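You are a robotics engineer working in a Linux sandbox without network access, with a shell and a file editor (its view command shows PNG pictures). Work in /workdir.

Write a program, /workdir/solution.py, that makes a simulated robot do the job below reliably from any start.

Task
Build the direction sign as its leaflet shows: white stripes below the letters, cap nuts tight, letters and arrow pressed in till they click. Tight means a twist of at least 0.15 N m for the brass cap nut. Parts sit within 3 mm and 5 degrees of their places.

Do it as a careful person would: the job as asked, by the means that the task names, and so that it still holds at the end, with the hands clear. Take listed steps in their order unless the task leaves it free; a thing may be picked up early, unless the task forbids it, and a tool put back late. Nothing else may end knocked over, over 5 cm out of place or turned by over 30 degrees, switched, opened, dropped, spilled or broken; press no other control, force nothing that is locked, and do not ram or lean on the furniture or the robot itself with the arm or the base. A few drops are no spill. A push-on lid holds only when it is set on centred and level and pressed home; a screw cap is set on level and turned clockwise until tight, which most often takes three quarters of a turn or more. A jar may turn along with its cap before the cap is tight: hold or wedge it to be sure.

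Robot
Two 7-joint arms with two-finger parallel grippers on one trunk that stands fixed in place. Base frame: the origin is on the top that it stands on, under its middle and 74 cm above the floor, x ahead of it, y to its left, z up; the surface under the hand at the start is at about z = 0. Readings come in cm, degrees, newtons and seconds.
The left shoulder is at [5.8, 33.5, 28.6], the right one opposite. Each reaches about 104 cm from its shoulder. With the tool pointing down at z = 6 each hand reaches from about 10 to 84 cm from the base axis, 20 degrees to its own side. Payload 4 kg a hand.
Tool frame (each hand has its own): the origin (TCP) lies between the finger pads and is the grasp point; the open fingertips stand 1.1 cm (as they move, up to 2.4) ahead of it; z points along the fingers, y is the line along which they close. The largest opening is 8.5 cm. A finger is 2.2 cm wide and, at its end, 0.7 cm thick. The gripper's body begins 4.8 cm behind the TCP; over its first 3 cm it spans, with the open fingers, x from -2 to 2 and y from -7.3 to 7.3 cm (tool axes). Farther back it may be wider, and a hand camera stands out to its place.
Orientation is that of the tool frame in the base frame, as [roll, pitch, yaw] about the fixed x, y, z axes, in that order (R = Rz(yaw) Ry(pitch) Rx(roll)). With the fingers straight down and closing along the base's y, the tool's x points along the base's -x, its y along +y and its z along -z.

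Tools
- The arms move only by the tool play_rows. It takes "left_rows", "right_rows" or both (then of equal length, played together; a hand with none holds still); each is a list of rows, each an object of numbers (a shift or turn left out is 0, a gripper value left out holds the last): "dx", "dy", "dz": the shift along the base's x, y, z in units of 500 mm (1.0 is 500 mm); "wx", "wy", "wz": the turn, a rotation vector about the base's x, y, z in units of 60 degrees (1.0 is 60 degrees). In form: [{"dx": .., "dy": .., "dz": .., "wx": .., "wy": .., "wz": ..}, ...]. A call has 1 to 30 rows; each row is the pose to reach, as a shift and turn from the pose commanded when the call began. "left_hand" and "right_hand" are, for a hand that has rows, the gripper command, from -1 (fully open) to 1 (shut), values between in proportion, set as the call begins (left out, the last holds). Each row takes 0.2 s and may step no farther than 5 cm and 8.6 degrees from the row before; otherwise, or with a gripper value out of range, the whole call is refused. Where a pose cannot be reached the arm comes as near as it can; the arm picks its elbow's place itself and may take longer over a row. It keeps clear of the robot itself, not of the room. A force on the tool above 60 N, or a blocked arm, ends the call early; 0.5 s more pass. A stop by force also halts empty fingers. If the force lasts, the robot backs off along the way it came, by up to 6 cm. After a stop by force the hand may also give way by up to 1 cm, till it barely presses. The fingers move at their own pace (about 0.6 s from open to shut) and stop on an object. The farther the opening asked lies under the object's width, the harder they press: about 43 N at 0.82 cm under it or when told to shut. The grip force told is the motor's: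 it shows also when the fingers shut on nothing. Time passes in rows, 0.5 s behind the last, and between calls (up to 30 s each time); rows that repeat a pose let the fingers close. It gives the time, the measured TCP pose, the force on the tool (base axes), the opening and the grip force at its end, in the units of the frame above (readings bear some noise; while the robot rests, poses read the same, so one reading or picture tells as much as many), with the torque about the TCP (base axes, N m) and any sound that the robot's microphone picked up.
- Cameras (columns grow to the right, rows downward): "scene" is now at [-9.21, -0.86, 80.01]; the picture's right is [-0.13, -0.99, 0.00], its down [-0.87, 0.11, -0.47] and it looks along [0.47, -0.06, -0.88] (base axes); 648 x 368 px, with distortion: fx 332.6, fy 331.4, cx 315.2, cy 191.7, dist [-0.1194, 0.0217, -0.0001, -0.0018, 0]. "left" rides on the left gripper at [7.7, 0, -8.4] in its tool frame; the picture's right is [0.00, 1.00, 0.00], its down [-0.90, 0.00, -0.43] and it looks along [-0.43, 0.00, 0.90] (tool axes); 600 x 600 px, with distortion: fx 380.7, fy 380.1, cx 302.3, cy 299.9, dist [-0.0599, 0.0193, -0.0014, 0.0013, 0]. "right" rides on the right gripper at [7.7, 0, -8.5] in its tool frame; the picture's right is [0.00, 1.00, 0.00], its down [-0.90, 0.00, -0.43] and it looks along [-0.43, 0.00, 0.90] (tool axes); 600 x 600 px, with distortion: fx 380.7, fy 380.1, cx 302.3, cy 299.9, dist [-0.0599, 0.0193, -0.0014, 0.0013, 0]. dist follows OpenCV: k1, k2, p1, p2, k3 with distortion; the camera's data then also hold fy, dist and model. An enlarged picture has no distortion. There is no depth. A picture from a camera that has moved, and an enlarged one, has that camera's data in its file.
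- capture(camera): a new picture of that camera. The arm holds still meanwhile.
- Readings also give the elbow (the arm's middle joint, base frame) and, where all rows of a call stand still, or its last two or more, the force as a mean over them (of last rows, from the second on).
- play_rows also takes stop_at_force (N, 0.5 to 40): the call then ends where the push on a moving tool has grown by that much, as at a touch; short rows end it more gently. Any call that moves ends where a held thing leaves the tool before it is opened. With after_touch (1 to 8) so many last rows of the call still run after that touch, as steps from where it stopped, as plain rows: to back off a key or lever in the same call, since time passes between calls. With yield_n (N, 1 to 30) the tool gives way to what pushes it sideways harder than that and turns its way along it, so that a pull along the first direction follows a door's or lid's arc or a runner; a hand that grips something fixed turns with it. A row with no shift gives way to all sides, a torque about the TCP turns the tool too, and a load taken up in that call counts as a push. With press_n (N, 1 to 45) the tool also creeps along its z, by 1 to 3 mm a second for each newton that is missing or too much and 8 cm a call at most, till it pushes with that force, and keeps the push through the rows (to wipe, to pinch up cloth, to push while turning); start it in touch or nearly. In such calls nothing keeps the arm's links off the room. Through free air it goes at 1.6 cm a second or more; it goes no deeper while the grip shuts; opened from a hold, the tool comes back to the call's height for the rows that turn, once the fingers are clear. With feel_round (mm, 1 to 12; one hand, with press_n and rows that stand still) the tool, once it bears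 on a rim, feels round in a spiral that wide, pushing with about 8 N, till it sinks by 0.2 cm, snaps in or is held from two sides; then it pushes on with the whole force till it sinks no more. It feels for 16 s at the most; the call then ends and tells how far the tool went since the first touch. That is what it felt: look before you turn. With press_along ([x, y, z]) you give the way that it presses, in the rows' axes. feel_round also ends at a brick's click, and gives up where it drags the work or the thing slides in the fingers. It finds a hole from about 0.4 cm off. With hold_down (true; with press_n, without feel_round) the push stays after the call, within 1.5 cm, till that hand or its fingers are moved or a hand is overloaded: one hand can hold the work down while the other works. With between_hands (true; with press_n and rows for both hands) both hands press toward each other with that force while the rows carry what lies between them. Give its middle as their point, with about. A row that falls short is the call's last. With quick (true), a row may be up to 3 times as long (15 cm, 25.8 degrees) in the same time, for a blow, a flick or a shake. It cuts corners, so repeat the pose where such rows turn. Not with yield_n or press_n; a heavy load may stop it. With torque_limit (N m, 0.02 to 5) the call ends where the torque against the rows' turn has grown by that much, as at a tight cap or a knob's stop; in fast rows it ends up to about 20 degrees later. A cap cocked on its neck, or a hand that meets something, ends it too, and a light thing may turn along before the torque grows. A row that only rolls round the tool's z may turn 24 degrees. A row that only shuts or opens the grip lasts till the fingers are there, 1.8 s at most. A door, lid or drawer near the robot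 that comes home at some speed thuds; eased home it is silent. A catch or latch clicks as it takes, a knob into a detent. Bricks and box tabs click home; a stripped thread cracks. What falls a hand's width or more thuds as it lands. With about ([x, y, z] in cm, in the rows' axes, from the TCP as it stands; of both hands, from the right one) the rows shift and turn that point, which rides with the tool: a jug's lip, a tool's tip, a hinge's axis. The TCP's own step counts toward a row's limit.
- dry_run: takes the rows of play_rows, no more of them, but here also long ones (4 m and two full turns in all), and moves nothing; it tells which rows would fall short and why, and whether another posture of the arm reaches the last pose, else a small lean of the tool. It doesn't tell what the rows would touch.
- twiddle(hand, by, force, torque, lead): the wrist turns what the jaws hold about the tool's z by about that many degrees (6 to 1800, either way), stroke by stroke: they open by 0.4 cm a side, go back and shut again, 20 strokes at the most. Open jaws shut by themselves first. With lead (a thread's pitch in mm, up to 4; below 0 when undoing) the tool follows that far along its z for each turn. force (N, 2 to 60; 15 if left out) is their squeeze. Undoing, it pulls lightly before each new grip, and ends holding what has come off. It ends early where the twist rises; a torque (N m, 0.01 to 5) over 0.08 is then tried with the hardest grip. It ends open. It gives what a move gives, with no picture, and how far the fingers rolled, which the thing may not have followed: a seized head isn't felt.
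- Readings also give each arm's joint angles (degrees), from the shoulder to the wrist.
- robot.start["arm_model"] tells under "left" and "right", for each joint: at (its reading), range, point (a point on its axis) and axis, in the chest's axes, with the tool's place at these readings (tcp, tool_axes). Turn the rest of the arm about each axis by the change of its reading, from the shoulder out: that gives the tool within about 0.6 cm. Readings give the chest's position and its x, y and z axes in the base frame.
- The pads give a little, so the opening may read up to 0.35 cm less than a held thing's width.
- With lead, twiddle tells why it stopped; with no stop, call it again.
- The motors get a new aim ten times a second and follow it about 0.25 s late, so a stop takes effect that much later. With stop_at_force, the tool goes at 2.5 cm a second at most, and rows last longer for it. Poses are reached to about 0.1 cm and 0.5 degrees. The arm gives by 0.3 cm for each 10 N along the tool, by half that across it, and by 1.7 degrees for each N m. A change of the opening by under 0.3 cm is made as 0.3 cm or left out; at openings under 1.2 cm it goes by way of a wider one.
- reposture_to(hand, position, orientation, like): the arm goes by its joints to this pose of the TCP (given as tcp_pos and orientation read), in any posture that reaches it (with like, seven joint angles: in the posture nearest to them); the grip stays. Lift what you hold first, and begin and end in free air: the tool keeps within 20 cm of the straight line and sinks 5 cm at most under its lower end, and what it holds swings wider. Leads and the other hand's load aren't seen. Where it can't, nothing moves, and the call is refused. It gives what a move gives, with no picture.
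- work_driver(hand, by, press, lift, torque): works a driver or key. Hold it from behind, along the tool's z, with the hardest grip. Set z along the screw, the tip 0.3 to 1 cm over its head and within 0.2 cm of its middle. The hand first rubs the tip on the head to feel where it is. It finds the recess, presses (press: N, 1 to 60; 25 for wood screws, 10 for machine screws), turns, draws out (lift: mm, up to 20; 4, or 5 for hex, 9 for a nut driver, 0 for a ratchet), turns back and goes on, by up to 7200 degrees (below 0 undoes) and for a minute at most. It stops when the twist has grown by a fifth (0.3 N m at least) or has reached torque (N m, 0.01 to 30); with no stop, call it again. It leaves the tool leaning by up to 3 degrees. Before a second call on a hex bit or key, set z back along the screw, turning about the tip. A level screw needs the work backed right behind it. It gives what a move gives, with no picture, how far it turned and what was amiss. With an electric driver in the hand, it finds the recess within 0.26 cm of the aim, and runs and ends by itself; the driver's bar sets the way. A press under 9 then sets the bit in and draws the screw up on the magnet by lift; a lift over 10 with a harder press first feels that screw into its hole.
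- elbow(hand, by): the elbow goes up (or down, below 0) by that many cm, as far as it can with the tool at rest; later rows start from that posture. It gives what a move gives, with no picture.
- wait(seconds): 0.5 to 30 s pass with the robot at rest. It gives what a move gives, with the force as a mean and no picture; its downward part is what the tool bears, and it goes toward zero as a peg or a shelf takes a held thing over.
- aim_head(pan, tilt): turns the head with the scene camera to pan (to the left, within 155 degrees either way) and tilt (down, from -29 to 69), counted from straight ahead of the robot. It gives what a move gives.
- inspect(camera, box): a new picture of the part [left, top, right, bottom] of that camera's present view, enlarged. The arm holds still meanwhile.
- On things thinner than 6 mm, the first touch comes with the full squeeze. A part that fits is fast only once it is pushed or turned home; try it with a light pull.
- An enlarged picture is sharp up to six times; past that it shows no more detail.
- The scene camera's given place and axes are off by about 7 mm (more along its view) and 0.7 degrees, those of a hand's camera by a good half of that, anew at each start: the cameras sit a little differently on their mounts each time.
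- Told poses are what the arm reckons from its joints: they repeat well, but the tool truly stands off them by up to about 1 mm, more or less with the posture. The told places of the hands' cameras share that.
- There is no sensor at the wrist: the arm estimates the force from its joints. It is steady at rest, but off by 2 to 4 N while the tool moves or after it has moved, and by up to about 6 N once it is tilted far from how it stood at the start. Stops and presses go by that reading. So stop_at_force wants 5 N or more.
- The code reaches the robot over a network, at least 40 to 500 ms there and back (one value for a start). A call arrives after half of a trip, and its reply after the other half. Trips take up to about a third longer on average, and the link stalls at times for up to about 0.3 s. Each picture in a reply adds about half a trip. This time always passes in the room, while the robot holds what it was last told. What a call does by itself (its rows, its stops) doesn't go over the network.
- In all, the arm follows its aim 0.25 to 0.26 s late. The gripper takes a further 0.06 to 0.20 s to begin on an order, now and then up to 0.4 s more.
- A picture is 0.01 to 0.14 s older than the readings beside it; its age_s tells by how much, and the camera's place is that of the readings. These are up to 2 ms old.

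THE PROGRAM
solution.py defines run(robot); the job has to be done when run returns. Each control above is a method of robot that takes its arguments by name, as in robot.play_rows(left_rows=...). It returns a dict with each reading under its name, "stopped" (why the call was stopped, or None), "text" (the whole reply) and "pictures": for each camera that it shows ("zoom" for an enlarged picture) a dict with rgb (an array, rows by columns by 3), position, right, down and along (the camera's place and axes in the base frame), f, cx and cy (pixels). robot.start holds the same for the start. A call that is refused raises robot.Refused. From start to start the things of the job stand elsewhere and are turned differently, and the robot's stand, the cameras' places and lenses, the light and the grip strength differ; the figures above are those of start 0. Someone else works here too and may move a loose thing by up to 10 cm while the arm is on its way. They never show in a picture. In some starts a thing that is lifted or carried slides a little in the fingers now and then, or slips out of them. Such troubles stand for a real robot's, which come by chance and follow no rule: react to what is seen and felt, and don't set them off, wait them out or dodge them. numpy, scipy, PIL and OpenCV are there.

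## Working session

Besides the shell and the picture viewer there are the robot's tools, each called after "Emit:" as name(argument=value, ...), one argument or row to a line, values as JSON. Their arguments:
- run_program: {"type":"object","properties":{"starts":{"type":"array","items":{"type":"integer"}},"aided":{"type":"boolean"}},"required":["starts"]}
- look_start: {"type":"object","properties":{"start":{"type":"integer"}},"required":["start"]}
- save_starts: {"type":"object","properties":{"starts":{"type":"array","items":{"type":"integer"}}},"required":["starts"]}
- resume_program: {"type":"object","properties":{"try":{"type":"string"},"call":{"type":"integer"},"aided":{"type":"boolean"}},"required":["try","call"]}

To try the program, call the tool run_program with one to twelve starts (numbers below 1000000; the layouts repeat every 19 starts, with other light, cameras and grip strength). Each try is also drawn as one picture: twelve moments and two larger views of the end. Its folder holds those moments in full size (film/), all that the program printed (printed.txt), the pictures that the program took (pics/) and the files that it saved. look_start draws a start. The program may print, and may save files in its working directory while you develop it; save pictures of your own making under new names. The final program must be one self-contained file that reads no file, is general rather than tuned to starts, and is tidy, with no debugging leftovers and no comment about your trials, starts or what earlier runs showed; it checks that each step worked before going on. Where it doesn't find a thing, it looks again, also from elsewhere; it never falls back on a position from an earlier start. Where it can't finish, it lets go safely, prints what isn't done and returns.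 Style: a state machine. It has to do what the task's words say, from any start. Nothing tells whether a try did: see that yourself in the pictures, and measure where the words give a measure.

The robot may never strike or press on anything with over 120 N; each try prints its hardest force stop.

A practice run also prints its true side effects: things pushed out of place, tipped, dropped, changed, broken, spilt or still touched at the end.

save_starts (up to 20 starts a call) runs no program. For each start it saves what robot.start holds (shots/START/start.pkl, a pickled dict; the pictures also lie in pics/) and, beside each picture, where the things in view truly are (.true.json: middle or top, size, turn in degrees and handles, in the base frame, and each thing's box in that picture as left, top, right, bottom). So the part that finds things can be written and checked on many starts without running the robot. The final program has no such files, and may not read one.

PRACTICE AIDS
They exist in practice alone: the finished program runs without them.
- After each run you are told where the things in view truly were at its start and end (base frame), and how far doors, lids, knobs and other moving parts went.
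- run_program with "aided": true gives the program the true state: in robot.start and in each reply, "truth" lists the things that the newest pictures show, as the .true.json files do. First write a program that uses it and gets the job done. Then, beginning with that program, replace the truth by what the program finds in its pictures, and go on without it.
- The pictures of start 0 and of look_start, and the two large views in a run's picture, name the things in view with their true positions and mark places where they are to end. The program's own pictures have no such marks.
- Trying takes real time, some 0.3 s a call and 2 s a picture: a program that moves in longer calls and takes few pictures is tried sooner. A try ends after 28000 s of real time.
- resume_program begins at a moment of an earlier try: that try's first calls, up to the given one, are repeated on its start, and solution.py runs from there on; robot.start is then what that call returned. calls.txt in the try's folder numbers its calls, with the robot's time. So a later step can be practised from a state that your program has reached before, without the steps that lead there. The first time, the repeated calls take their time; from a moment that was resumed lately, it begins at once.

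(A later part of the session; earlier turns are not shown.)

```bash
cd /workdir && cat src/55_grasps.py
```

```text
# ---------------------------------------------------------------- choosing a grasp

FINGER_PLAY = 0.8           # the fingers open this much wider than the part
FINGER_MARGIN = 0.12        # and keep this far from other things
HOVER = 4.0                 # the hand comes in from this far
MOST_TILT = 51.0
FIRST_STROKE = 135          # a nut is turned by so much before it is let go for the first time
DETOUR = 3.0                # what it costs to put a part down on the way
SWEEP = 7.0                 # a part that cannot be taken where it lies is pushed so far
DEPTHS = np.arange(-2.5, 0.95, 0.05)
OFFSETS = np.arange(-2, 3) * 0.275
# Middle, width, direction and cost of the pinches; the dear ones hold a letter by its corners.
LETTER_PINCHES = {
    "E": [((0, 0), 4.2, 0, 0), ((0, 1.2), 3.0, 90, 1), ((0, -1.2), 3.0, 90, 1)],
    "X": [((0, 0), 4.2, 0, 0), ((0, 2.0), 3.4, 90, 3), ((0, -2.0), 3.4, 90, 3)],
    "T": [((0, 0), 4.2, 0, 0), ((0, -0.5), 0.9, 90, 1), ((0, 1.65), 3.2, 90, 1.5)],
    "W": [((0, 0), 4.2, 0, 0), ((0, 2.0), 5.2, 90, 3)],
    "C": [((0.3, 0), 4.2, 0, 0), ((0, 1.25), 3.2, 90, 2), ((0, -1.25), 3.2, 90, 2)],
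    "arrow": [((-1.2, 0), 1.2, 0, 0), ((0, 0), 5.2, 90, 2), ((0.3, 0), 3.8, 0, 3)]}


class Pinch:
    """Two opposite faces of a part that the fingers can hold, from the given angles round their normal."""

    def __init__(self, shape, origin, width, angles, rotation=np.eye(4), offsets=(0,), cost=0.0, margin=FINGER_MARGIN, curved=False):
        self.frame = shift(*origin) @ rotation @ spin(y=180)
        self.width, self.angles, self.offsets, self.cost, self.margin = width, angles, offsets, cost, margin
        self.curved = curved        # the pads have to reach past the widest line
        x, z = (values.ravel() for values in np.meshgrid(*[np.arange(-2.45, 2.5, 0.1)] * 2))
        self.faces = [np.c_[x, z][shape.gap(apply(self.frame, np.c_[x, np.full(len(x), side * (width / 2 - 0.08)), z])) < 0.01]
                      for side in (-1, 1)]
        points = apply(inverse(self.frame), shape.edges[:, :3])
        self.in_the_way = points[np.abs(points[:, 1]) > width / 2 + 0.15][:, ::2]
        self.best = max(self.area(0, offset, self.own_depth(0, offset)) for offset in offsets)

    def under_pads(self, points, angle, offset, margin=0.0):
        """Of points in the plane of the faces, the ones in the pads' way, and how deep they lie."""
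        cosine, sine = math.cos(math.radians(angle)), math.sin(math.radians(angle))
        points = points[np.abs(points @ (cosine, -sine) - offset) < FINGER_WIDTH / 2 + margin]
        return points, points @ (sine, cosine)

    def area(self, angle, offset, depth):
        """How much of the smaller face the pads cover; nothing, if they do not press against each other."""
        covered = [np.sort(points[depths < depth, 0]) for points, depths in (self.under_pads(face, angle, offset) for face in self.faces)]
        count = min(map(len, covered))
        opposite = count and max(x[len(x) // 7] for x in covered) <= min(x[-1 - len(x) // 7] for x in covered)
        return count if opposite and (not self.curved or covered[0][0] < -0.2 and covered[0][-1] > 0.2) else 0

    def own_depth(self, angle, offset):
        """How deep the fingertips may go before they would meet the part beside its faces."""
        return self.under_pads(self.in_the_way, angle, offset, 0.1)[1].min(initial=DEPTHS[-1] + 0.1) - 0.1

    def depths(self, frame, angle, gap):
        """For each of the offsets, how far past the faces' middle the fingertips may go."""
        x = np.unique(np.add.outer(self.offsets, np.linspace(-0.5, 0.5, 9) * FINGER_WIDTH).round(3))
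        outer = FINGER_PLAY / 2 + FINGER_THICKNESS + 0.25 * np.maximum(-DEPTHS, 0)
        y = np.array([-1, 1])[:, None, None] * (self.width / 2 + np.array([0, 0.5, 1])[:, None] * outer)
        points = np.stack(np.broadcast_arrays(x[:, None, None], y.reshape(6, -1), DEPTHS), axis=-1)
        blocked = (gap(apply(frame @ self.frame @ spin(y=angle), points)) < self.margin).any(axis=1)
        limits = np.where(blocked.any(axis=1), DEPTHS[blocked.argmax(axis=1)] - 0.05, DEPTHS[-1])
        return {offset: limits[np.abs(x - offset) < FINGER_WIDTH / 2 + 0.01].min(initial=self.own_depth(angle, offset)) for offset in self.offsets}


class Grasp:
    def __init__(self, pinch, angle, offset, depth, flipped):
        self.pinch, self.angle, self.offset, self.depth, self.flipped = pinch, angle, offset, depth, flipped
        self.width = pinch.width
        self.tool = (pinch.frame @ spin(y=angle) @ shift(x=offset, z=depth - finger_reach(pinch.width))
                     @ spin(z=180 * flipped))
        self.quality = min(1.0, pinch.area(angle, offset, depth) / pinch.best)


def pinches_of(kind):
    shape = SHAPES[kind]
    slight, any_way = (0, 12, -12, 24, -24), (0, 15, -15, 30, -30, 45, -45, 90, -90, 135, -135, 180)
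    steep = (62, -62) + any_way[5:]
    if kind == "barrel":
        return [Pinch(shape, (0, 0, 0.9), 1.88, any_way[:7] + (62, 90), offsets=OFFSETS, curved=True),
                Pinch(shape, (0, 0, 0.9), BARREL_HEIGHT, (0,), spin(x=90), OFFSETS, cost=1.0)]
    if kind == "nut":
        return [Pinch(shape, (0, 0, 0.6), NUT_WIDTH, any_way + (62, 118), offsets=OFFSETS, curved=True)]
    if kind == "I":
        return [Pinch(shape, (0, 0, 0.6), 4.2, any_way + (40, -40, 50, -50), offsets=np.arange(-4, 5) * 0.1375, margin=0.0),
                Pinch(shape, (0, 0, 0.6), 1.2, slight + steep, spin(z=90), cost=1.0),
                Pinch(shape, (0, 0, 0.6), 1.2, (0, 180), spin(y=90) @ spin(z=90), cost=1.0)]
    if kind in LETTERS:
        return [Pinch(shape, (*middle, 0.6), width, slight + steep, spin(z=yaw), 1.5 * OFFSETS, cost)
                for middle, width, yaw, cost in LETTER_PINCHES[kind]] + [
                Pinch(shape, (0, 0, 0.6), LETTER_THICKNESS, range(0, 360, 15), spin(x=90), np.arange(-6, 7) * 0.275, 1.0)]
    return [Pinch(shape, (along, 0, 0.3), 5.8, slight, cost=abs(along) / 3, margin=0.0) for along in (0, 3, -3, 6, -6)]


PINCHES = {kind: pinches_of(kind) for kind in (*LETTERS, *ROW_ACROSS, *ROUND)}


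class Transfer:
    """One hand takes a part from one pose to another; the poses are the ones that the grasp refers to."""

    def __init__(self, hand, grasp, start, goal, cost):
        self.hand, self.grasp, self.start, self.goal, self.cost = hand, grasp, start, goal, cost


class Planner:
    """Finds transfers for a part. What it works out for one pose is kept for the next search."""

    def __init__(self, body, bench, part, hidden):
        self.body, self.bench, self.part = body, bench, part
        self.hidden = hidden        # points of the table that no picture has shown
        self.known = {}

    def gap(self, points):
        return self.bench.gap(points, self.part)

    def remembered(self, key, work_out):
            self.known[key] = work_out()

    def hand_fits(self, hand, tool, opening, roll):
        """The arm's posture at a tool pose and its cost, if the hand is clear of the things there
        and can roll on by so much."""
        if self.body.arms[hand].span(tool) is None:
            return None, math.inf
        spheres = hand_spheres(opening)
        gaps = self.gap(apply(tool, spheres[:, :3])) - spheres[:, 3]
        if gaps.min() < 0.2:
            return None, math.inf
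        poses = [tool @ shift(z=-HOVER), shift(z=HOVER + 2) @ tool] + [tool @ spin(z=angle) for angle in range(0, roll + 1, 27)]
        posture, cost = self.body.reach(hand, poses, opening=opening)
        return posture, cost + max(0.0, 1.5 - gaps.min())

    def options(self, frames, pinch, angle):
        """The poses in which a pinch can be had from an angle, with the tool's tilt and the depths."""
        found = []
        for frame in frames:
            tilt = angle_between((frame @ pinch.frame @ spin(y=angle))[:3, 2], -UP)
            if tilt < MOST_TILT:
                key = (frame.round(3).tobytes(), id(pinch), angle)
                found.append((frame, tilt, self.remembered(key, lambda: pinch.depths(frame, angle, self.gap)), key))
        return found

    def transfer(self, starts, goals, straight=False, leeway=0.0, limit=math.inf, least=0.25):
        """The best transfer between any of the poses that costs less than the limit. The fingers may
        go so much leeway deeper than there is room for at the goal."""
        best = None
        ways = [(pinch.cost + abs(angle) / 60, pinch, angle) for pinch in PINCHES[self.part.kind]
                for angle in pinch.angles if not (straight and angle)]
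        for base, pinch, angle in sorted(ways, key=lambda way: way[0]):
            if base >= limit:
                break
            picks = self.options(starts, pinch, angle)
            places = self.options(goals, pinch, angle) if any(pinch.area(angle, *depth) >= least * pinch.best for pick in picks for depth in pick[2].items()) else []
            pairs = []
            for pick in picks:
                for place in places:
                    depths = [(offset, round(min(pick[2][offset], place[2][offset] + leeway), 2)) for offset in pinch.offsets]
                    grasps = [self.remembered((id(pinch), angle, *depth), lambda: [Grasp(pinch, angle, *depth, flipped) for flipped in (0, 1)])
                              for depth in depths if not (straight and depth[0])]
                    both = max(grasps, key=lambda pair: pair[0].quality - 0.1 * abs(pair[0].offset))
                    if both[0].quality >= least:
                        cost = base + 6 * (1 - both[0].quality) ** 2 + (pick[1] + place[1]) / 40
                        pairs += [(cost, grasp, pick, place) for grasp in both]
            for cost, grasp, pick, place in sorted(pairs, key=lambda pair: pair[0]):
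                if cost >= limit:
                    break
                for hand in HANDS:
                    ends = []
                    for (frame, _, _, key), roll in ((pick, 0), (place, FIRST_STROKE * straight)):
                        ends.append(self.remembered((hand, grasp.flipped, key), lambda: self.hand_fits(
                            hand, frame @ grasp.tool, grasp.width + FINGER_PLAY, roll)))
                        if ends[-1][0] is None:
                            break
                    else:
                        total = cost + ends[0][1] + ends[1][1] + np.abs(ends[0][0] - ends[1][0]).max() / 300
                        if total < limit:
                            best, limit = Transfer(hand, grasp, pick[0], place[0], total), total
        return best

    def resting_poses(self, spot, rests):
        """For each way to put the part down at a spot, the poses that a grasp may refer to."""
        for rest in rests:
            for yaw in range(0, 360, 30) if self.part.kind not in ROUND or abs(rest[2, 2]) < 0.5 else (0,):
                frame = pose(spot) @ spin(z=yaw) @ rest
                if self.gap(apply(shift(z=0.3) @ frame, self.part.shape.edges[:, :3])).min() > 0.25:
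                    yield equivalents(self.part.kind, frame)

    def free_spots(self):
        """Places on the table with room round them, the ones that both hands reach best first."""
        x, y = (values.ravel() for values in np.meshgrid(np.arange(14, 58, 2.0), np.arange(-50, 51, 2.0)))
        spots = np.c_[x, y, np.zeros(len(x))]
        ring = np.pad(circle(1, corners=12), ((0, 0), (0, 1)))
        radius = min(self.part.shape.radius, 3.2) + 1.8
        round_about = spots[:, None] + np.concatenate([ring * radius, ring * radius / 2, [(0, 0, 0)]]) + (0, 0, 0.7)
        free = (self.gap(round_about).min(axis=1) > 0.69) & (self.body.room.gap(spots + (0, 0, 12)) > 6)
        free &= self.body.room.on_table(spots, 8)
        free &= (np.linalg.norm(spots[:, None, :2] - self.hidden[:, :2], axis=2) > 3).all(axis=1)
        awkward = sum(np.abs(np.linalg.norm(spots[:, :2] - arm.shoulder[:2], axis=1) - 45) ** 2 for arm in self.body.arms.values())
        chosen = []
        for spot in spots[free][np.argsort(awkward[free])]:
            if all(np.linalg.norm(spot - other) > 7 for other in chosen):
                chosen.append(spot)
        return chosen[:14]

    def by_way_of_table(self, starts, goals, straight, leeway, limit):
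        """The first of two transfers that get the part to its goal by way of a spot on the table."""
        best, rest = None, resting(self.part.shape, (1, 0, 0) if self.part.kind == "I" else -UP)
        for spot in self.free_spots():
            for between in self.resting_poses(spot, [rest]):
                second = self.transfer(between, goals, straight, leeway, limit)
                first = second and self.transfer(starts, between, limit=limit - second.cost, least=0.15)
                if first:
                    best, limit = first, first.cost + second.cost
                    best.cost = limit
            if best:
                break
        return best

    def turn_up(self, starts):
        """A transfer to the table that brings a part that has fallen over nearer to upright: to a stable pose,
        else to one from which it topples the right way."""
        usual, leaning, rare = LYING[self.part.kind]
        toppling, sloping = ([resting(self.part.shape, (*side, -slope)) for side in circle(1, corners=8)] for slope in (0.09, 0.55))
        ways = (usual[:1] + rare, 45, 0), (leaning, 45, 0.5), (sloping, -10, 1), (toppling[::2], 45, 2)
        if self.part.kind == "nut":
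            ways = (usual, 0, 0), ([resting(self.part.shape, (1, 0, -1.3))], 0, 0.5), (rare[:1], 15, 3)
        tilt, spots, best, limit = angle_between(starts[0][:3, 2], UP), self.free_spots()[:3], None, math.inf
        for rests, least, doubt in ways:
            rests = [rest for rest in rests if least < tilt - angle_between(rest[:3, 2], UP) < 100]
            found = self.to_table(starts, rests, spots, limit - doubt)
            if found:
                best, limit = found, found.cost + doubt
        return best

    def aside(self, starts):
        """A transfer that takes the part, as it lies, to where there is more room."""
        spots = [spot for spot in self.free_spots() if np.linalg.norm(spot - self.part.middle) > 5][:3]
        return self.to_table(starts, [resting(self.part.shape, -starts[0][2, :3])], spots)

    def to_table(self, starts, rests, spots, limit=math.inf):
        """The best transfer to the first of some spots on the table that there is one to."""
        transfers = (self.transfer(starts, sum(self.resting_poses(spot, rests), []), limit=limit, least=0.15) for spot in spots)
        return next(filter(None, transfers), None)

    def firm_gap(self, points):
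        """Distance of points from the things that would not give way to the part."""
        firm = copy.copy(self.bench)
        firm.loose = [other for other in firm.loose if other.kind in ROW_ACROSS]
        return firm.gap(points, self.part)

    def way_out(self):
        """The shortest step aside after which nothing hangs over the part, or None."""
        points = apply(self.part.frame, self.part.shape.edges[:, :3])
        ways = np.pad(circle(1, corners=8), ((0, 0), (0, 1))) @ spin(z=-heading(self.bench.plate.frame))[:3, :3]
        room = min(0, self.firm_gap(points).min()) - 0.12
        for step in [np.zeros(3)] + [length * way for length in (0.4, 0.8, 1.2, 1.8, 2.5) for way in ways]:
            path = np.array([step / 2] + [step + height * UP for height in np.arange(0, 3.1, 0.3)]) + 0.1 * UP
            if self.firm_gap(points + path[:, None]).min() > room:
                return step
        return None

    def sweep(self):
        """A hand and the poses through which its shut fingers push the part toward the open table.
        A letter that stands on edge is pushed over onto its pins, a barrel or nut so that it does not roll.
        A slat is dragged by its top."""
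        part, spots = self.part, np.array(self.free_spots() or [(35, 0, 0)])
        points = apply(part.frame, part.shape.edges[:, :3])
        slat, standing = part.kind in ROW_ACROSS, on_edge(part.kind, part.frame)
        level = part.middle[2] + 0.1 if slat else points[:, 2].min() + (0.6 * np.ptp(points[:, 2]) if standing else 0.4)
        finger = np.concatenate([prism.edges[:, :3] for prism in SHAPES["finger"].prisms[:2]])
        tips = np.concatenate([finger, finger * (1, -1, 1)]) + (0, 0, finger_reach(0))
        spheres, options = hand_spheres(0), []
        room = min(0.1, self.firm_gap(points + 0.3 * UP).min() - 0.1)
        for way in np.pad(circle(1, corners=16), ((0, 0), (0, 1))) @ spin(z=-heading((part if slat else self.bench.plate).frame))[:3, :3]:
            swept = points + 0.3 * UP + np.linspace(1, SWEEP, 7)[:, None, None] * way
            if self.firm_gap(swept).min() > room and self.body.room.on_table(swept, 2).all():
                facing = way @ part.frame[:3, 2]
                left = (np.linalg.norm(spots - part.middle - SWEEP * way, axis=1).min() + 200 * (self.gap(swept).min() < 0.1)
                        + 60 * standing * facing - 8 * (part.kind in ROUND) * abs(facing))
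                options += [(left + 2 * lean.any() + (yaw % 180 == 0), way, lean, math.degrees(math.atan2(way[1], way[0])) + yaw)
                            for lean in np.r_[[(0, 0)], circle(22, corners=8)] for yaw in range(0, 360, 90)]
        for gap, (_, way, lean, yaw) in itertools.product((self.gap, self.firm_gap), sorted(options, key=lambda option: option[0])):
            tool = spin(*lean) @ pointing_down((0, 0, 0), yaw)
            tool = pose(part.middle * (1, 1, 0) - tool[:3, 2] * (1, 1, 0) * finger_reach(0)) @ tool
            tool = shift(z=level - apply(tool, tips)[:, 2].min()) @ tool
            backs = np.arange(0, part.shape.radius + 4, 0.2)
            gaps = part.shape.gap(apply(inverse(part.frame), apply(tool, tips) - backs[:, None, None] * way)).min(axis=1)
            back = 0 if slat else backs[gaps < 0.4].max(initial=0) + 0.2
            path = [pose(way * (along - back)) @ tool for along in np.linspace(0, SWEEP + 0.6, 6)]
            path = [path[0] @ shift(z=-HOVER)] + path
            if self.gap(apply(path[1], tips)).min() > 0.15 and all(
                    gap(apply(step, tips)).min() > 0.15 and (self.gap(apply(step, spheres[:, :3])) - spheres[:, 3]).min() > 0.2 for step in path):
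                cost, hand = min((self.body.reach(hand, path, opening=0)[1], hand) for hand in HANDS)
                if cost < math.inf:
                    return hand, path
        raise Trouble(f"the {part.kind} can be neither taken nor pushed from where it lies")

    def plan(self, goals, straight=False, leeway=0.0):
        """The next transfer, or None if the part cannot be taken as it lies, and whether it ends at one of the goals.
        With no goals, the part is only to be put out of the way."""
        kind = self.part.kind
        starts = equivalents(kind, self.part.frame)
        if self.way_out() is None:
            return None, False
        if not goals:
            return self.aside(starts), False
        if kind in KIT and kind not in ("barrel", "I") and self.part.frame[2, 2] < 0.5:
            return self.turn_up(starts) or self.aside(starts), False
        goals = [frame for goal in goals for frame in equivalents(kind, goal)]
        direct = self.transfer(starts, goals, straight, leeway)
        if direct is None and self.transfer(starts, starts, least=0.2) is None:
            return None, False
        if direct is None or direct.cost > DETOUR + 3:
            detour = self.by_way_of_table(starts, goals, straight, leeway, direct.cost - DETOUR if direct else math.inf)
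            if detour:
                return detour, False
        return (direct, True) if direct else (self.aside(starts), False)
```

```bash
cd /workdir && cat src/50_bench.py src/60_finding.py
```

```text
# ---------------------------------------------------------------- what lies on the table

ROUND = ("barrel", "nut")
KIT = {"barrel": 4, "nut": 4, **dict.fromkeys(LETTERS, 1)}
ORDER = ("barrel", "green", "blue", "nut", "I", "E", "X", "T", "W", "C", "arrow")
SLAT_LEVEL = PLATE_TOP + BARREL_HEIGHT
SURE = 0.5          # a part that matches its picture less well than this may be something else, or lie otherwise


def seats(kind):
    """Where parts of this kind belong, relative to the plate."""
    if kind in ROUND:
        return [shift(*stud, PLATE_TOP if kind == "barrel" else SLAT_LEVEL + SLAT_THICKNESS) for stud in STUDS]
    if kind in ROW_ACROSS:
        return [shift(0, ROW_ACROSS[kind], SLAT_LEVEL)]
    colour, place = LETTERS[kind][:2]
    return [seats(colour)[0] @ shift(place, 0, SLAT_THICKNESS)]


def entry_depth(kind):
    """How far above its seat a part meets its studs or holes."""
    return PIN_LENGTH if kind in LETTERS else STUD_TOP - seats(kind)[0][2, 3]


def release_height(kind):
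    """How far above its seat a part is let go."""
    return 0.4 if kind == "I" else 0.15 if kind in LETTERS else 0.0


def in_place(kind, off):
    """Whether a part that is so far off its seat is on its studs or in its holes."""
    return np.linalg.norm(off[:2, 3]) < 0.25 and -0.4 < off[2, 3] < (0.85 if kind == "nut" else 0.5) and angle_between(off[:3, 2], UP) < 6


class Part:
    def __init__(self, kind, frame, worth=1.0):
        self.kind, self.shape, self.frame = kind, SHAPES[kind], frame
        self.worth = worth      # how well the picture matched
        self.failures = 0

    @property
    def middle(self):
        return apply(self.frame, self.shape.middle)


def equivalents(kind, frame):
    """The poses in which a part of this kind looks the same as in the given one."""
    if kind in ("X", "I"):
        return [frame, frame @ spin(z=180)]
    if kind not in ROUND:
        return [frame]
    axis = frame[:3, 2]
    level = unit(np.cross(UP, axis)) if abs(axis[2]) < 0.98 else unit(np.cross(axis, (1, 0, 0)))
    frame = pose(frame[:3, 3], np.c_[np.cross(level, axis), level, axis])
    frames = [frame @ spin(z=angle) for angle in range(0, 360, 30)]
    if kind == "barrel":
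        frames += [other @ shift(z=BARREL_HEIGHT) @ spin(y=180) for other in frames]
    return frames


def turned_over(kind, frame, angle=180):
    """The pose in which a part has the same outline, but another side up."""
    middle = pose(SHAPES[kind].middle)
    return frame @ middle @ (spin(x=angle) if kind in ("E", "C", "arrow") else spin(y=angle)) @ inverse(middle)


def turns_alike(kind):
    """The angles by which a part can be turned over and keep its outline."""
    return (90, 180, 270) if kind == "I" else (180,)


def on_edge(kind, frame):
    """Whether a letter stands on one of its narrow sides."""
    return kind in LETTERS and kind != "I" and abs(frame[2, 2]) < 0.7


def look_alikes(kind, frame):
    """The poses that a part's pose may have been mistaken for."""
    if kind in ROUND:
        spot = shift(*apply(frame, SHAPES[kind].middle) - (0, 0, 0.9))
        return [spot @ spin(z=yaw) @ way for way in LYING[kind][0] + LYING[kind][2]
                for yaw in range(0, 1 if abs(way[2, 2]) > 0.5 else 180 if kind == "barrel" else 360, 30)]
    return [way for angle in turns_alike(kind) if kind in LETTERS for way in stable_near(kind, turned_over(kind, frame, angle))]


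def resting(shape, down):
    """The pose on the table, over the origin, in which a direction of the shape points down."""
    axis = np.cross(down, -UP) if abs(down[2]) < 0.9999 else np.array([0, 1.0, 0])
    frame = spin(*unit(axis) * angle_between(down, -UP)) @ shift(*-shape.middle)
    return shift(z=-apply(frame, shape.corners)[:, 2].min()) @ frame


def lying_poses(kind):
    """The ways that a part can lie: the usual, the leaning and the rare ones."""
    shape = SHAPES[kind]
    if kind in ROUND:
        return [resting(shape, -UP)], [], [resting(shape, down) for down in ((1, 0, 0), UP)[:1 + (kind == "nut")]]
    hull, weight = ConvexHull(shape.corners).equations, shape.filling.mean(axis=0)
    downs = [-UP]
    for plane in hull:
        foot = weight - (plane[:3] @ weight + plane[3]) * plane[:3]
        if (hull[:, :3] @ foot + hull[:, 3]).max() < 0.005 and all(angle_between(plane[:3], down) > 8 for down in downs):
            downs.append(plane[:3])
    usual = [abs(down[0]) > 0.9 if kind == "I" else down[2] < -0.9 for down in downs]
    upright = np.array([1.0, 0, 0]) if kind == "I" else -UP
    leaning = [turn(upright * lean) @ turn((0, 27, 0)) @ upright for lean in range(0, 360, 45)]
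    return ([resting(shape, down) for down, often in zip(downs, usual) if often], [resting(shape, down) for down in leaning],
            [resting(shape, down) for down, often in zip(downs, usual) if not often])


LYING = {kind: lying_poses(kind) for kind in KIT}


class Bench:
    """The things on the table, as far as they have been seen."""

    def __init__(self):
        self.fixtures = []      # the wooden board and the slats' rests
        self.plate = None
        self.loose = []
        self.built = []         # the parts on the plate; their frames are relative to it

    def fitted(self):
        """The built parts where they now are."""
        return [Part(part.kind, self.plate.frame @ part.frame) for part in self.built]

    def studs(self):
        return [Part("stud", self.plate.frame @ shift(*stud)) for stud in STUDS] if self.plate else []

    def sign(self):
        """Shapes and poses of the plate and of what is built on it."""
        return [(part.shape, part.frame) for part in [self.plate] + self.fitted()] if self.plate else []

    def whole_sign(self):
        """The plate and what is built on it as one shape."""
        return Shape(*self.plate.shape.prisms, *(part.shape.prisms[0].moved(part.frame[:3, 3]) for part in self.built))

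    def of_kind(self, kind):
        return [part for part in self.loose if part.kind == kind]

    def nearest(self, part, radius):
        """The loose part of the same kind that lies nearest to a part, within a radius, or None."""
        near = [other for other in self.of_kind(part.kind) if np.linalg.norm(other.middle - part.middle) < radius]
        return min(near, key=lambda other: np.linalg.norm(other.middle - part.middle), default=None)

    def neighbours(self, part):
        """The loose small parts that lie too near a part to leave room for a finger, the nearest first."""
        points = apply(part.frame, part.shape.edges[:, :3])
        gaps = {other: other.shape.gap(apply(inverse(other.frame), points)).min() for other in self.loose if other is not part and other.kind in KIT}
        return sorted((other for other in gaps if gaps[other] < 2.0), key=gaps.get)

    def free_seats(self, kind):
        taken = [part.middle for part in self.built if part.kind == kind]
        return [seat for seat in seats(kind) if all(np.linalg.norm(seat[:3, 3] - middle) > 3 for middle in taken)]

    def seat_of(self, part):
        """The free seat that a loose part is in, or None."""
        for seat in self.free_seats(part.kind):
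            for frame in equivalents(part.kind, part.frame):
                off = inverse(self.plate.frame @ seat) @ frame
                if in_place(part.kind, off) and abs(heading(off)) < 20:
                    return seat
        return None

    def to_do(self):
        return [kind for kind in ORDER if self.free_seats(kind)]

    def wanted(self):
        """The kinds of small parts that are not built in yet, with their numbers."""
        left = {kind: count - sum(part.kind == kind for part in self.built) for kind, count in KIT.items()}
        return {kind: count for kind, count in left.items() if count}

    def things(self, without=None):
        return [(part.shape, part.frame) for part in self.fixtures + self.loose if part is not without] + self.sign()

    def gap(self, points, without=None, matters=3.0):
        """Distance of points from the table and the things on it, right as far as it matters."""
        gaps = points[..., 2].copy()
        middle = points.reshape(-1, 3).mean(axis=0)
        spread = np.linalg.norm(points - middle, axis=-1).max()
        for shape, frame in self.things(without):
            back = inverse(frame)
            if box_gap(apply(back, middle), shape.low, shape.high) < spread + matters:
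                gaps = np.minimum(gaps, shape.gap(apply(back, points)))
        return gaps

# ---------------------------------------------------------------- finding the large things

def likeness(kind, bluer, greener, brighter):
    """From 0 to 1, how much colours, taken relative to the table's, look like a kind of thing."""
    if kind == "green":
        return ramp(greener, 0.15, 0.4) * ramp(greener - bluer, -0.25, -0.05)
    if kind == "blue":
        return ramp(bluer, 0.5, 0.8) * ramp(bluer - greener, 0.25, 0.45)
    if kind == "board":
        return ramp(greener, -0.08, -0.18)
    if kind == "nut":
        return ramp(bluer, -0.4, -0.7) * ramp(greener - 0.3 * bluer, -0.1, -0.02)
    grey = ramp(bluer, 0.04, 0.12) * ramp(bluer, 0.65, 0.5) * ramp(greener, 0.35, 0.25)
    return grey * ramp(brighter, -0.1, -0.4) if kind == "plate" else grey


def best_patch(plan, evidence, length, width, yaws):
    """The rectangle that stands out most from the rim round it, and by how much, up to 1."""
    signed = ((2 * evidence - 1) * plan.visible).astype(np.float32)
    half = math.ceil((math.hypot(length, width) / 2 + 2.5) * plan.scale)
    offsets = np.stack(np.meshgrid(*[np.arange(-half, half + 1) / plan.scale] * 2), axis=-1)
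    best = (-1.0, None)
    for yaw in yaws:
        gaps = box_gap(offsets @ turn((0, 0, yaw))[:2, :2], (-length / 2, -width / 2), (length / 2, width / 2))
        inside = ramp(gaps * plan.scale, 0.5, -0.5)
        rim = (gaps < 1.5) - inside
        kernel = (inside / inside.sum() - rim / rim.sum()) / 2
        _, score, _, pixel = cv2.minMaxLoc(cv2.filter2D(signed, -1, kernel, borderType=cv2.BORDER_CONSTANT))
        if score > best[0]:
            best = (score, pose(plan.places(pixel) * (1, 1, 0)) @ spin(z=yaw))
    return best


def table_cells(plan, room, free=True):
    """Of the free cells, the ones that most likely show the bare table."""
    cells = free & plan.visible & (room.on_table(plan.cells) if room.table else box_gap(plan.cells, (0, -40, -9), (50, 40, 9)) < 0)
    if cells.sum() < 50:
        return cells
    bluer, greener, brighter = plan.colours
    cells &= (greener > -0.2) & (greener < 0.15) & (brighter > np.percentile(brighter[cells], 80) - 0.7)
    counts, bins = np.histogram(bluer[cells], np.arange(-0.8, 0.3, 0.02))
    return cells & (np.abs(bluer - bins[np.convolve(counts, (1, 2, 3, 2, 1), "same").argmax()]) < 0.08)


def find_large(kind, picture, room, low, high, bearing=()):
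    """The pose of the board, the plate or a slat that lies between two corners, or None.
    It may bear things of other kinds."""
    shape, slat = SHAPES[kind], kind in ROW_ACROSS
    plan = Plan(picture, low, high, REST_TOP * slat + shape.top, 2.5)
    table = table_cells(plan, room)
    if not table.any():
        return None
    colours = plan.unlike(table)
    glare = 0.55 * likeness("white", *colours) * ramp(colours[2], -0.7, -0.4)
    evidence = np.max([likeness(name, *colours) for name in (kind, *bearing)] + [glare] * (kind != "board"), axis=0)
    yaws = (0,) if kind == "board" else range(-180, 0, 3)
    score, frame = best_patch(plan, evidence, *(shape.high - shape.low)[:2], yaws)
    DEBUG("large", kind, round(score, 2))
    if score < 0.5:
        return None
    ways = [shift(z=REST_TOP * slat) @ frame @ spin(z=yaw) for yaw in (0, 180)[:1 + slat]]
    found, share = max((fit(shape, way, [picture], LEVEL, (0.4, 0.3, 0.2, 0.1, 0.05)) for way in ways), key=lambda way: way[1])
    if slat and share < 0.6:        # it may have left its rests and lie at any height and slant
        for way, level in itertools.product(ways, (0, 1.5, 3, 4.5)):
            ray = way[:3, 3] - picture.eye
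            other, better = fit(shape, pose(ray * (level - REST_TOP) / ray[2]) @ way, [picture], (3, 3, 1, 5, 5, 5),
                                (0.8, 0.6, 0.4, 0.3, 0.2, 0.1, 0.05))
            if better > share + 0.1:
                found, share = other, better - 0.1
    DEBUG("large fit", kind, found[:3, 3].round(1), round(heading(found)), round(angle_between(found[:3, 2], UP), 1), round(share, 2))
    return found


def find_leaflet(picture, room):
    """The frame in the middle of the leaflet's foot, or None."""
    low, high = room.table
    plan = Plan(picture, (15, low[1]), high, 0.0, 2.5)
    bluer, greener, brighter = plan.unlike(table_cells(plan, room))
    paper = ramp(bluer, 0.03, 0.09) * ramp(bluer, 0.45, 0.35) * ramp(brighter, -0.6, -0.35)
    signed = ((2 * paper - 1) * plan.visible).astype(np.float32)
    offsets = np.stack(np.meshgrid(*[np.arange(-62, 63) / plan.scale] * 2), axis=-1)
    best = (0.4, None)
    for yaw in np.arange(-30, 30.1, 1.5):
        x, y = np.moveaxis(offsets @ turn((0, 0, yaw))[:2, :2], -1, 0)
        sheet = (x > 0) & (x < 2.5) & (np.abs(y) < LEAFLET_WIDTH / 2)
        rim = (x > -1.5) & (x < 2.5) & (np.abs(y) < LEAFLET_WIDTH / 2 + 2) & ~sheet
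        kernel = (sheet / sheet.sum() - rim / rim.sum()) / 2
        _, score, _, pixel = cv2.minMaxLoc(cv2.filter2D(signed, -1, kernel, borderType=cv2.BORDER_CONSTANT))
        if score > best[0]:
            best = (score, pose(plan.places(pixel)) @ spin(z=yaw))
    DEBUG("leaflet", round(best[0], 2))
    return best[1]
```

```bash
cd /workdir && sed -n 1,140p src/30_body.py
```

```text
# ---------------------------------------------------------------- the room

LEAFLET_WIDTH, LEAFLET_TOP = 42.0, (13.9, 26.2)        # its top edge is so far behind and above its foot
TRAVEL_FLOOR = 5.4          # fingertips and loads travel above this height, clear of studs and nuts
DRAWN_IN = np.array([0, 8, 0, 118, 0, 54, 0.0])        # a posture with the hand close to the shoulder
ARM_GIVE = 0.037            # cm for each newton along the tool


class Trouble(Exception):
    """A step did not work."""


class NoWay(Trouble):
    """The arm has not moved, as it finds no way to where it should go."""


class Room:
    """What the arms have to keep away from, as far as it has been seen."""

    def __init__(self):
        self.table = None       # lowest and highest x and y; walls stand at the far and the right edge
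        self.leaflet = None     # frame in the middle of its foot, x pointing away from the reader

    def on_table(self, points, margin=0.0):
        low, high = self.table
        return ((points[..., :2] > low + margin) & (points[..., :2] < high - margin)).all(axis=-1)

    def gap(self, points):
        """Distance of points from the walls and the leaflet, less a margin."""
        gaps = np.full(points.shape[:-1], 100.0)
        if self.table is not None:
            low, high = self.table
            gaps = np.minimum(high[0] - points[..., 0], points[..., 1] - low[1]) - 2.0
        if self.leaflet is not None:
            x, y, z = np.moveaxis(apply(inverse(self.leaflet), points), -1, 0)
            sine, cosine = unit(LEAFLET_TOP)
            front = np.maximum(z * sine - x * cosine, z - LEAFLET_TOP[1] - 1)
            beside = np.abs(y) - LEAFLET_WIDTH / 2
            outside = np.hypot(np.maximum(front, 0), np.maximum(beside, 0))
            gaps = np.minimum(gaps, outside + np.minimum(np.maximum(front, beside), 0) - 0.8)
        return gaps


# ---------------------------------------------------------------- moving

def sphere_gaps(centres, radii, others):
    spans = np.linalg.norm(centres[:, :, None] - others[..., None, :, :3], axis=-1)
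    return (spans - radii[:, None] - others[..., None, :, 3]).min(axis=(1, 2))


def subdivide(start, poses, step=4.8):
    """Poses from start through the given ones, no farther apart than a row may be."""
    rows = []
    for target in poses:
        offset, twist = target[:3, 3] - start[:3, 3], turn_vector(target[:3, :3] @ start[:3, :3].T)
        count = max(1, math.ceil(max(np.linalg.norm(offset) / step, np.linalg.norm(twist) / 8.3)))
        rows += [pose(start[:3, 3] + offset * k / count, turn(twist * k / count) @ start[:3, :3])
                 for k in range(1, count + 1)]
        start = target
    return rows


class Body:
    """The robot: its readings, safe movements and pictures. One arm works while the other is parked."""

    def __init__(self, robot):
        self.robot = robot
        self.reading = robot.start
        self.tools = {hand: tool_pose(robot.start, hand) for hand in HANDS}
        self.aims = dict(self.tools)        # the commanded poses, which rows refer to
        self.arms = {hand: Arm(hand, robot.start) for hand in HANDS}
        self.room = Room()
        self.parked = set()
        self.clicks = 0
        self.random = np.random.default_rng(0)
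        self.cameras = {name: Camera(name, robot.start) for name in ("scene",) + HANDS}

    def tool(self, hand):
        return self.tools[hand]

    def posture(self, hand):
        return np.array(self.reading[hand + "_joint angles"])

    def opening(self, hand):
        return self.reading[hand + "_gripper_width"]

    def force(self, hand):
        return np.array(self.reading[hand + "_force"])

    def arm_error(self, hand):
        return self.cameras[hand].arm_error(self.arms[hand].levers(self.posture(hand)))

    def call(self, control, **arguments):
        try:
            self.reading = getattr(self.robot, control)(**arguments)
        except self.robot.Refused as refusal:
            raise NoWay(f"{control} was refused: {refusal}")
        self.tools = {hand: self.arm_error(hand) @ tool_pose(self.reading, hand) for hand in HANDS}
        self.clicks += any(sound in str(self.reading.get("heard")) for sound in ("snap", "click"))
        if "hand" in arguments:
            self.aims[arguments["hand"]] = self.tools[arguments["hand"]]
        return self.reading

    def aim_head(self, pan, tilt):
        if np.abs(np.subtract(self.reading["head pan, tilt"], (pan, tilt))).max() > 0.5:
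            self.call("aim_head", pan=pan, tilt=tilt)

    def parking(self, hand):
        return np.array([0, -25, 0, 75, 0, 108, np.clip(self.posture(hand)[6], -130, 130)], float)

    def clearance(self, hand, postures, floor=None, other_parked=True, opening=None):
        """For each posture, the room left to the table, the furniture and the robot itself."""
        arm = self.arms[hand]
        other = HANDS[hand == "left"]
        opening = self.opening(hand) if opening is None else opening
        centres, radii = arm.spheres(postures, opening)
        tools = arm.chain(postures)[2]
        others, other_radii = self.arms[other].spheres(
            self.parking(other) if other_parked and other not in self.parked else self.posture(other))
        robot = np.concatenate([MAST_SPHERES, self.arms[other].foot_spheres, np.c_[others[0], other_radii]])
        upper_arm = np.concatenate([centres[:, :4], np.broadcast_to(radii[:4, None], (len(centres), 4, 1))], axis=2)
        links, hand_end = len(LINK_SPHERES), len(radii) - len(arm.load)
        gaps = [(self.room.gap(centres) - radii)[:, 1:].min(axis=1),
                *(self.room.gap(apply_each(tools, (0, side * (opening / 2 + 0.4), finger_reach(opening)))) - 0.5 for side in (-1, 1)),
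                (centres[:, :hand_end, 2] - radii[:hand_end]).min(axis=1),
                (centres[:, 1:links, 2] - radii[1:links]).min(axis=1) - TRAVEL_FLOOR,
                sphere_gaps(centres[:, 1:], radii[1:], robot) - 1.0,
                sphere_gaps(centres[:, links - 2:], radii[links - 2:], arm.foot_spheres) - 1.0,
                sphere_gaps(centres[:, links - 1:], radii[links - 1:], upper_arm) - 1.0]
        if floor is not None:
            tips = apply_each(tools, (0, 0, 2.5))[:, 2]
            gaps += [tips - floor, (centres[:, links:, 2] - np.minimum(radii[links:], 1.5)).min(axis=1) - floor]
        return np.min(gaps, axis=0)

    def postures(self, hand, poses, floor=None, opening=None):
        """The postures at the first pose from which the hand gets to all of them, with their costs, the best first."""
        arm = self.arms[hand]
        postures, swivels = arm.postures_for(poses[0])
        costs, reached = np.abs(swivels) / 25, np.ones(len(postures), bool)
```

```bash
cd /workdir && cat dev/q57.py dev/rt.py dev/L dev/V dev/ed.py; cat src/25_pictures.py | sed -n 60,133p
```

```text
from rt import *
import sys
# q57 run x y calls-from calls-to : all pictures in the range that show the place; crop + evidence
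r=Run(sys.argv[1]); m=np.array([float(sys.argv[2]),float(sys.argv[3]),1.0]); ims=[]; ls=[]; sol.DEBUG_LEVEL=int(os.environ.get('D',0))
for c in sorted(r.files):
    if not int(sys.argv[4])<=c<=int(sys.argv[5]): continue
    j=r.job(max(c,r.states[1])); p=r.pic(j,c)
    if not p.inside(p.project(m[None]),0)[0] or (r.replies[c][0]=='capture' and p.camera.name=='scene'): continue
    u,v=p.project(m[None])[0].astype(int); h=int(6*p.scale(m)); ims.append(p.rgb[max(v-h,0):v+h,max(u-h,0):u+h]); ls.append(f'{c} {p.camera.name} {p.shows(m[None])[0]}')
    j.bench.loose=[q for q in j.bench.loose if q.kind in ROW_ACROSS]
    S=Spotter(p,j.bench,j.body.room,m[:2]-9,m[:2]+9); ims.append((np.dstack([S.evidence['white'],S.evidence['brass'],S.open*0.4+S.border*0.5])*255).astype(np.uint8)); ls.append('')
    print(c,p.camera.name,[(q.kind,q.middle.round(1),round(q.worth,2)) for q in S.parts(j.bench.wanted())])
    if len(ims)>=int(os.environ.get('N',12)): break
mont(ims,'../view/a.png',cols=min(6,len(ims)),size=int(os.environ.get('S',260)),labels=ls)
from t import *
import sol, glob, os
class Run:
    def __init__(s,name):
        s.dir='/workdir/runs/'+name
        s.calls=[l.split() for l in open(s.dir+'/calls.txt')]
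        pc=[int(c[0]) for c in s.calls if c[-1] in('capture','inspect')]
        fs=[f for f in sorted(glob.glob(s.dir+'/pics/*.png'),key=lambda f:int(os.path.basename(f).split('_')[0])) if not os.path.basename(f).startswith('000')]
        s.replies={}
        if os.path.exists(s.dir+'/replies.pkl'):
            with open(s.dir+'/replies.pkl','rb') as f:
                while True:
                    try: c,n,k,r=pickle.load(f); s.replies[c]=(n,k,r)
                    except EOFError: break
            pc=[c for c,(n,k,r) in s.replies.items() if n in('capture','inspect')]
            fs=fs[-len(pc):]
        s.files=dict(zip(pc,fs))
        s.states=sorted(int(os.path.basename(f)[1:5]) for f in glob.glob(s.dir+'/s*.pkz'))
    def job(s,call):
        c=max(x for x in s.states if x<=call)
        job,name,_=debug_load(f'{s.dir}/s{c:04d}.pkz',Replay(s,c)); job.state=name; job.call=c
        if s.dir.split('/')[-1]<'020' and job.bench.fixtures: job.bench.fixtures[0].frame=shift(0.5)@job.bench.fixtures[0].frame
        if s.dir.split('/')[-1]<'023' and job.bench.fixtures: job.eyes.set_board(job.bench.fixtures[0].frame)
        return job
    def data(s,call):
        f=s.files[call]
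        if s.replies: d=dict(next(iter(s.replies[call][2]['pictures'].values())))
        else: d=json.load(open(f[:-4]+'.json'))
        d['rgb']=cv2.imread(f)[:,:,::-1]; return d
    def reading(s,call):
        return next(s.replies[c][2] for c in range(call,0,-1) if 'clock' in s.replies.get(c,(0,0,{}))[2] and 'left_tcp_pos' in s.replies[c][2])
    def pic(s,job,call,cam=None):
        b=job.body
        if s.replies: cam=s.replies[call][1]['camera']; b.reading=s.reading(call)
        p=Picture(b.cameras[cam],s.data(call))
        if cam in HANDS: p.levers=b.arms[cam].levers(b.posture(cam)); b.tools[cam]=b.arm_error(cam)@p.told@inverse(p.camera.mount)
        return b.covered(p)
class Replay:
    class Refused(Exception): pass
    def __init__(s,run,call): s.run,s.at=run,call
    def __getattr__(s,name):
        def g(**k):
            s.at+=1; n,k0,r=s.run.replies[s.at]; assert n==name,(s.at,n,name); sol.DEBUG_STATE['calls']=s.at
            if n in('capture','inspect'): r=dict(r,pictures={next(iter(r['pictures'])):s.run.data(s.at)})
            return r
        return g
#!/bin/bash
# L run from to [pattern]
awk -v a=$2 -v b=$3 '{ if (match($0,/^\[[0-9]+/)) c=substr($0,2,RLENGTH-1)+0; else if ($0 ~ /^  +\[/) next; if (c>=a && c<=b) print }' /workdir/runs/$1/log.txt | grep -E "${4:-.}" | sed 's/  */ /g' | cut -c1-${W:-170}
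#!/usr/bin/env python3
# V run name... : montage of debug pictures
import sys,cv2,numpy as np,glob,os
sys.path.insert(0,'/workdir/dev'); from mont import mont
ims,ls=[],[]; run=None
for a in sys.argv[1:]:
    if 'start' in a: run=a; continue
    for f in sorted(glob.glob(f'/workdir/runs/{run}/d{a.zfill(4) if a.isdigit() else a}*.jpg')): ims.append(cv2.imread(f)[:,:,::-1]); ls.append(run[4:]+' '+os.path.basename(f)[1:-4])
mont(ims,'/workdir/view/a.png',cols=int(os.environ.get('C',min(3,len(ims)))),size=int(os.environ.get('S',500)),labels=ls)
def sub(path, old, new, count=1):
    path='/workdir/src/'+path; s=open(path).read(); assert old in s, (path, old); open(path,'w').write(s.replace(old,new,count))
def between(path, a, b, new):
    "replace from a up to (not including) b"
    path='/workdir/src/'+path; s=open(path).read(); i=s.index(a); j=s.index(b,i+1) if b else len(s); open(path,'w').write(s[:i]+new+s[j:])
            x, y = x * gain + 2 * p1 * x * y + p2 * (r2 + 2 * x * x), y * gain + p1 * (r2 + 2 * y * y) + 2 * p2 * x * y
        return np.stack([x, y], axis=-1) * self.focal + self.centre

    def project(self, points):
        return self.pixels(apply(inverse(self.frame), points))

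    def inside(self, pixels, margin=2):
        return ((pixels > margin) & (pixels < np.array(self.rgb.shape[1::-1]) - 1 - margin)).all(axis=-1)

    def shows(self, points, cover=(), grow=0.08):
        """Which of the points lie in the picture with nothing in front of them."""
        eye = self.eye
        shown = self.inside(self.project(points), 4)
        centres = self.spheres[:, :3] - eye
        rays = points[shown] - eye
        along = np.clip(unit(rays) @ centres.T, 0, np.linalg.norm(rays, axis=1)[:, None])
        aside = np.sum(centres ** 2, axis=1) - 2 * along * (unit(rays) @ centres.T) + along ** 2
        shown[shown] = (aside > (self.spheres[:, 3] + grow) ** 2).all(axis=1)
        for shape, frame in (*cover, *self.cover):
            back = inverse(frame)
            shown[shown] = ~shape.hides(apply(back, points[shown]), apply(back, eye), grow)
        return shown

    def scale(self, point):
        """Pixels to the centimetre at a point."""
        return self.focal[0] / max(apply(inverse(self.frame), point)[2], 1.0)

    def sample(self, pixels, blur=0.0):
        """Colours at a two-dimensional array of pixels."""
        blur = round(blur * 2) / 2
        if blur not in self.smoothed:
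            image = self.rgb.astype(np.float32)
            self.smoothed[blur] = cv2.GaussianBlur(image, (0, 0), blur) if blur else image
        pixels = pixels.astype(np.float32)
        return cv2.remap(self.smoothed[blur], pixels[..., 0], pixels[..., 1], cv2.INTER_LINEAR,
                         borderMode=cv2.BORDER_REPLICATE)


class Plan:
    """A part of a picture redrawn as seen from straight above, on a level plane."""

    def __init__(self, picture, low, high, height, scale):
        self.picture, self.low, self.scale, self.height = picture, np.array(low, float), scale, height
        self.columns, self.rows = np.ceil((np.array(high) - self.low) * scale).astype(int)
        self.coarse = self.places(np.stack(np.meshgrid(np.arange(-3, self.columns + 6, 3), np.arange(-3, self.rows + 6, 3)), axis=-1))
        self.cells = self.places(np.moveaxis(np.indices((self.rows, self.columns))[::-1], 0, -1))
        self.visible = self.clear_of((), 0.4)
        blur = 0.4 * picture.scale(self.coarse.mean(axis=(0, 1))) / scale
        colours = picture.sample(self.refined(picture.project(self.coarse)), np.clip(blur, 1, 4))
        logs, self.clipped = np.log(colours + 8), ramp(colours[..., 2], 240, 250)
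        self.colours = np.stack([logs[..., 2] - logs[..., 0], logs[..., 1] - logs[..., 0], logs.mean(axis=-1)])

    def refined(self, coarse):
        rows, columns = (np.indices((self.rows, self.columns), np.float32) + 3) / 3
        return cv2.remap(coarse.astype(np.float32), columns, rows, cv2.INTER_LINEAR)

    def clear_of(self, cover, grow):
        return self.refined(self.picture.shows(self.coarse.reshape(-1, 3), cover, grow).reshape(self.coarse.shape[:2])) > 0.6

    def places(self, pixels):
        xy = np.asarray(pixels) / self.scale + self.low
        return np.concatenate([xy, np.full((*xy.shape[:-1], 1), self.height)], axis=-1)

    def pixels(self, points):
        """Where points of any height show on the plan."""
        eye = self.picture.eye
        rays = points - eye
        return (eye[:2] + rays[..., :2] * ((self.height - eye[2]) / rays[..., 2:]) - self.low) * self.scale

    def unlike(self, table):
        """How much bluer, greener and brighter than the cells that show the table each cell is.
        White is a little bluer than the table, also where the picture is too bright to show that."""
        bluer, greener, brighter = self.colours - np.median(self.colours[:, table], axis=1)[:, None, None]
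        return np.stack([bluer + self.clipped * ramp(brighter, 0.05, 0.12) * np.maximum(0.15 - bluer, 0), greener, brighter])
```

```bash
cd /workdir && ls runs | tr '\n' ' '; echo; cat dev/q43.py; cat dev/q34.py; grep -n "MAST_SPHERES" -A3 src/20_arm.py | head -20; sed -n '/def covered/,/def view_of/p' src/30_body.py; df -h /workdir | tail -1
```

```text
019_start0 019_start1 019_start2 019_start3 019_start4 019_start5 019_start6 019_start7 019_start8 019_start9 020_start5 021_start1 021_start10 021_start11 021_start12 021_start13 021_start14 021_start15 021_start16 021_start17 021_start18 022_start12 022_start13 022_start15 022_start2 022_start3 022_start4 022_start5 022_start6 022_start8 022_start9 023_start5 024_start19 024_start20 024_start24 024_start26 024_start27 024_start28 024_start31 024_start32 024_start34 024_start35 025_start39 025_start40 025_start42 025_start44 025_start47 025_start48 025_start53 026_start57 027_start58 027_start59 027_start61 027_start63 027_start65 027_start66 027_start69 027_start70 027_start72 027_start75 
from rt import *
import sys
# q43 run call kind: the Spotter on one recorded picture, round the true place
r=Run(sys.argv[1]); ims=[]; sol.DEBUG_LEVEL=int(os.environ.get('D',2))
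for a in sys.argv[3:]:
    c=max(k for k in r.files if k<=int(a)); j=r.job(c); p=r.pic(j,c); kind=sys.argv[2]
    name={'arrow':'arrow','nut':'nut','barrel':'barrel'}.get(kind,'letter '+kind.lower())
    t=next(t for k in list(range(c,c+600))+list(range(c,0,-1)) if k in r.replies for t in r.replies[k][2].get('truth',[]) if t['name'].endswith(name)); print(c,t)
    m=np.array(t['centre']); j.bench.loose=[q for q in j.bench.loose if q.kind in ROW_ACROSS]
    S=Spotter(p,j.bench,j.body.room,m[:2]-9,m[:2]+9); found=S.parts(j.bench.wanted())
    print([(q.kind,q.middle.round(1),round(angle_between(q.frame[:3,2],UP)),round(q.worth,2)) for q in found])
    u,v=p.project(m[None])[0].astype(int); h=int(4*p.scale(m)); im=lines(p,[(q.shape,q.frame) for q in found]); ims.append(im[max(v-h,0):v+h,max(u-h,0):u+h])
    ims.append(np.repeat((Spotter(p,j.bench,j.body.room,m[:2]-5,m[:2]+5).evidence['brass' if kind=='nut' else 'white']*255).astype(np.uint8)[:,:,None],3,2))
mont(ims,'../view/a.png',cols=min(6,len(ims)),size=int(os.environ.get('S',260)))
from rt import *
import sys
# q34 run call... : the last picture before each call with the bench drawn in; truth near the part
r=Run(sys.argv[1]); ims=[]; ls=[]
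for a in sys.argv[2:]:
    c=max(k for k in r.files if k<=int(a)); job=r.job(min([s for s in r.states if s>=c] or [c])); p=r.pic(job,c)
    ims.append(lines(p,[(q.shape,q.frame) for q in job.bench.loose])); ls.append(str(c))
    if job.part:
        print(c,job.state,job.part.kind,fmt(job.part.frame),'mid',job.part.middle.round(2),round(job.part.worth,2))
        for k in range(c,0,-1):
            if 'truth' in r.replies[k][2]:
                for t in r.replies[k][2]['truth']:
                    if 'centre' in t and np.linalg.norm(np.array(t['centre'])-job.part.middle)<9: print('    ',t['name'],t['centre'],t.get('yaw'),t.get('tilt'))
                break
mont(ims,'../view/a.png',cols=int(os.environ.get('C',min(3,len(ims)))),size=int(os.environ.get('S',500)),labels=ls)
11:MAST_SPHERES = np.array(
12-    [(0, 0, 0, 5.2), (0, 0, 2.5, 5.0), (0, 0, 6, 3.6), (-5, 0, 9, 4.0), (-10, 0, 82, 8.0)]
13-    + [(x, y, 9.5, 1.5) for x in (6.1, 4.4, 2.7) for y in (-1.4, 0, 1.4)]
14-    + [(2.3 - 0.265 * z, 0, z, 2.5) for z in range(9, 76, 3)], float)
    def covered(self, picture, postures=None, tool=None):
        picture.cover, spheres = [], [MAST_SPHERES[MAST_SPHERES[:, 2] < 70]]
        for hand, arm in self.arms.items():
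            posture = postures[hand] if postures else self.posture(hand)
            spheres += [arm.foot_spheres, arm.outline_spheres(posture, hand != picture.camera.name)]
        picture.spheres = np.concatenate(spheres)
        if self.room.leaflet is not None:
            picture.cover.append((SHAPES["leaflet"], self.room.leaflet @ spin(x=90)))
        if picture.camera.name in HANDS:
            tool = self.tool(picture.camera.name) if tool is None else tool
            opening = self.opening(picture.camera.name)
            picture.cover += [(SHAPES["finger"], tool @ spin(z=side) @ shift(0, opening / 2, finger_reach(opening)))
                              for side in (0, 180)] + [(SHAPES["palm"], tool)]
        return picture

    def view_of(self, hand, point, radius):
/dev/vda        252G   29G   53G  36% /
```

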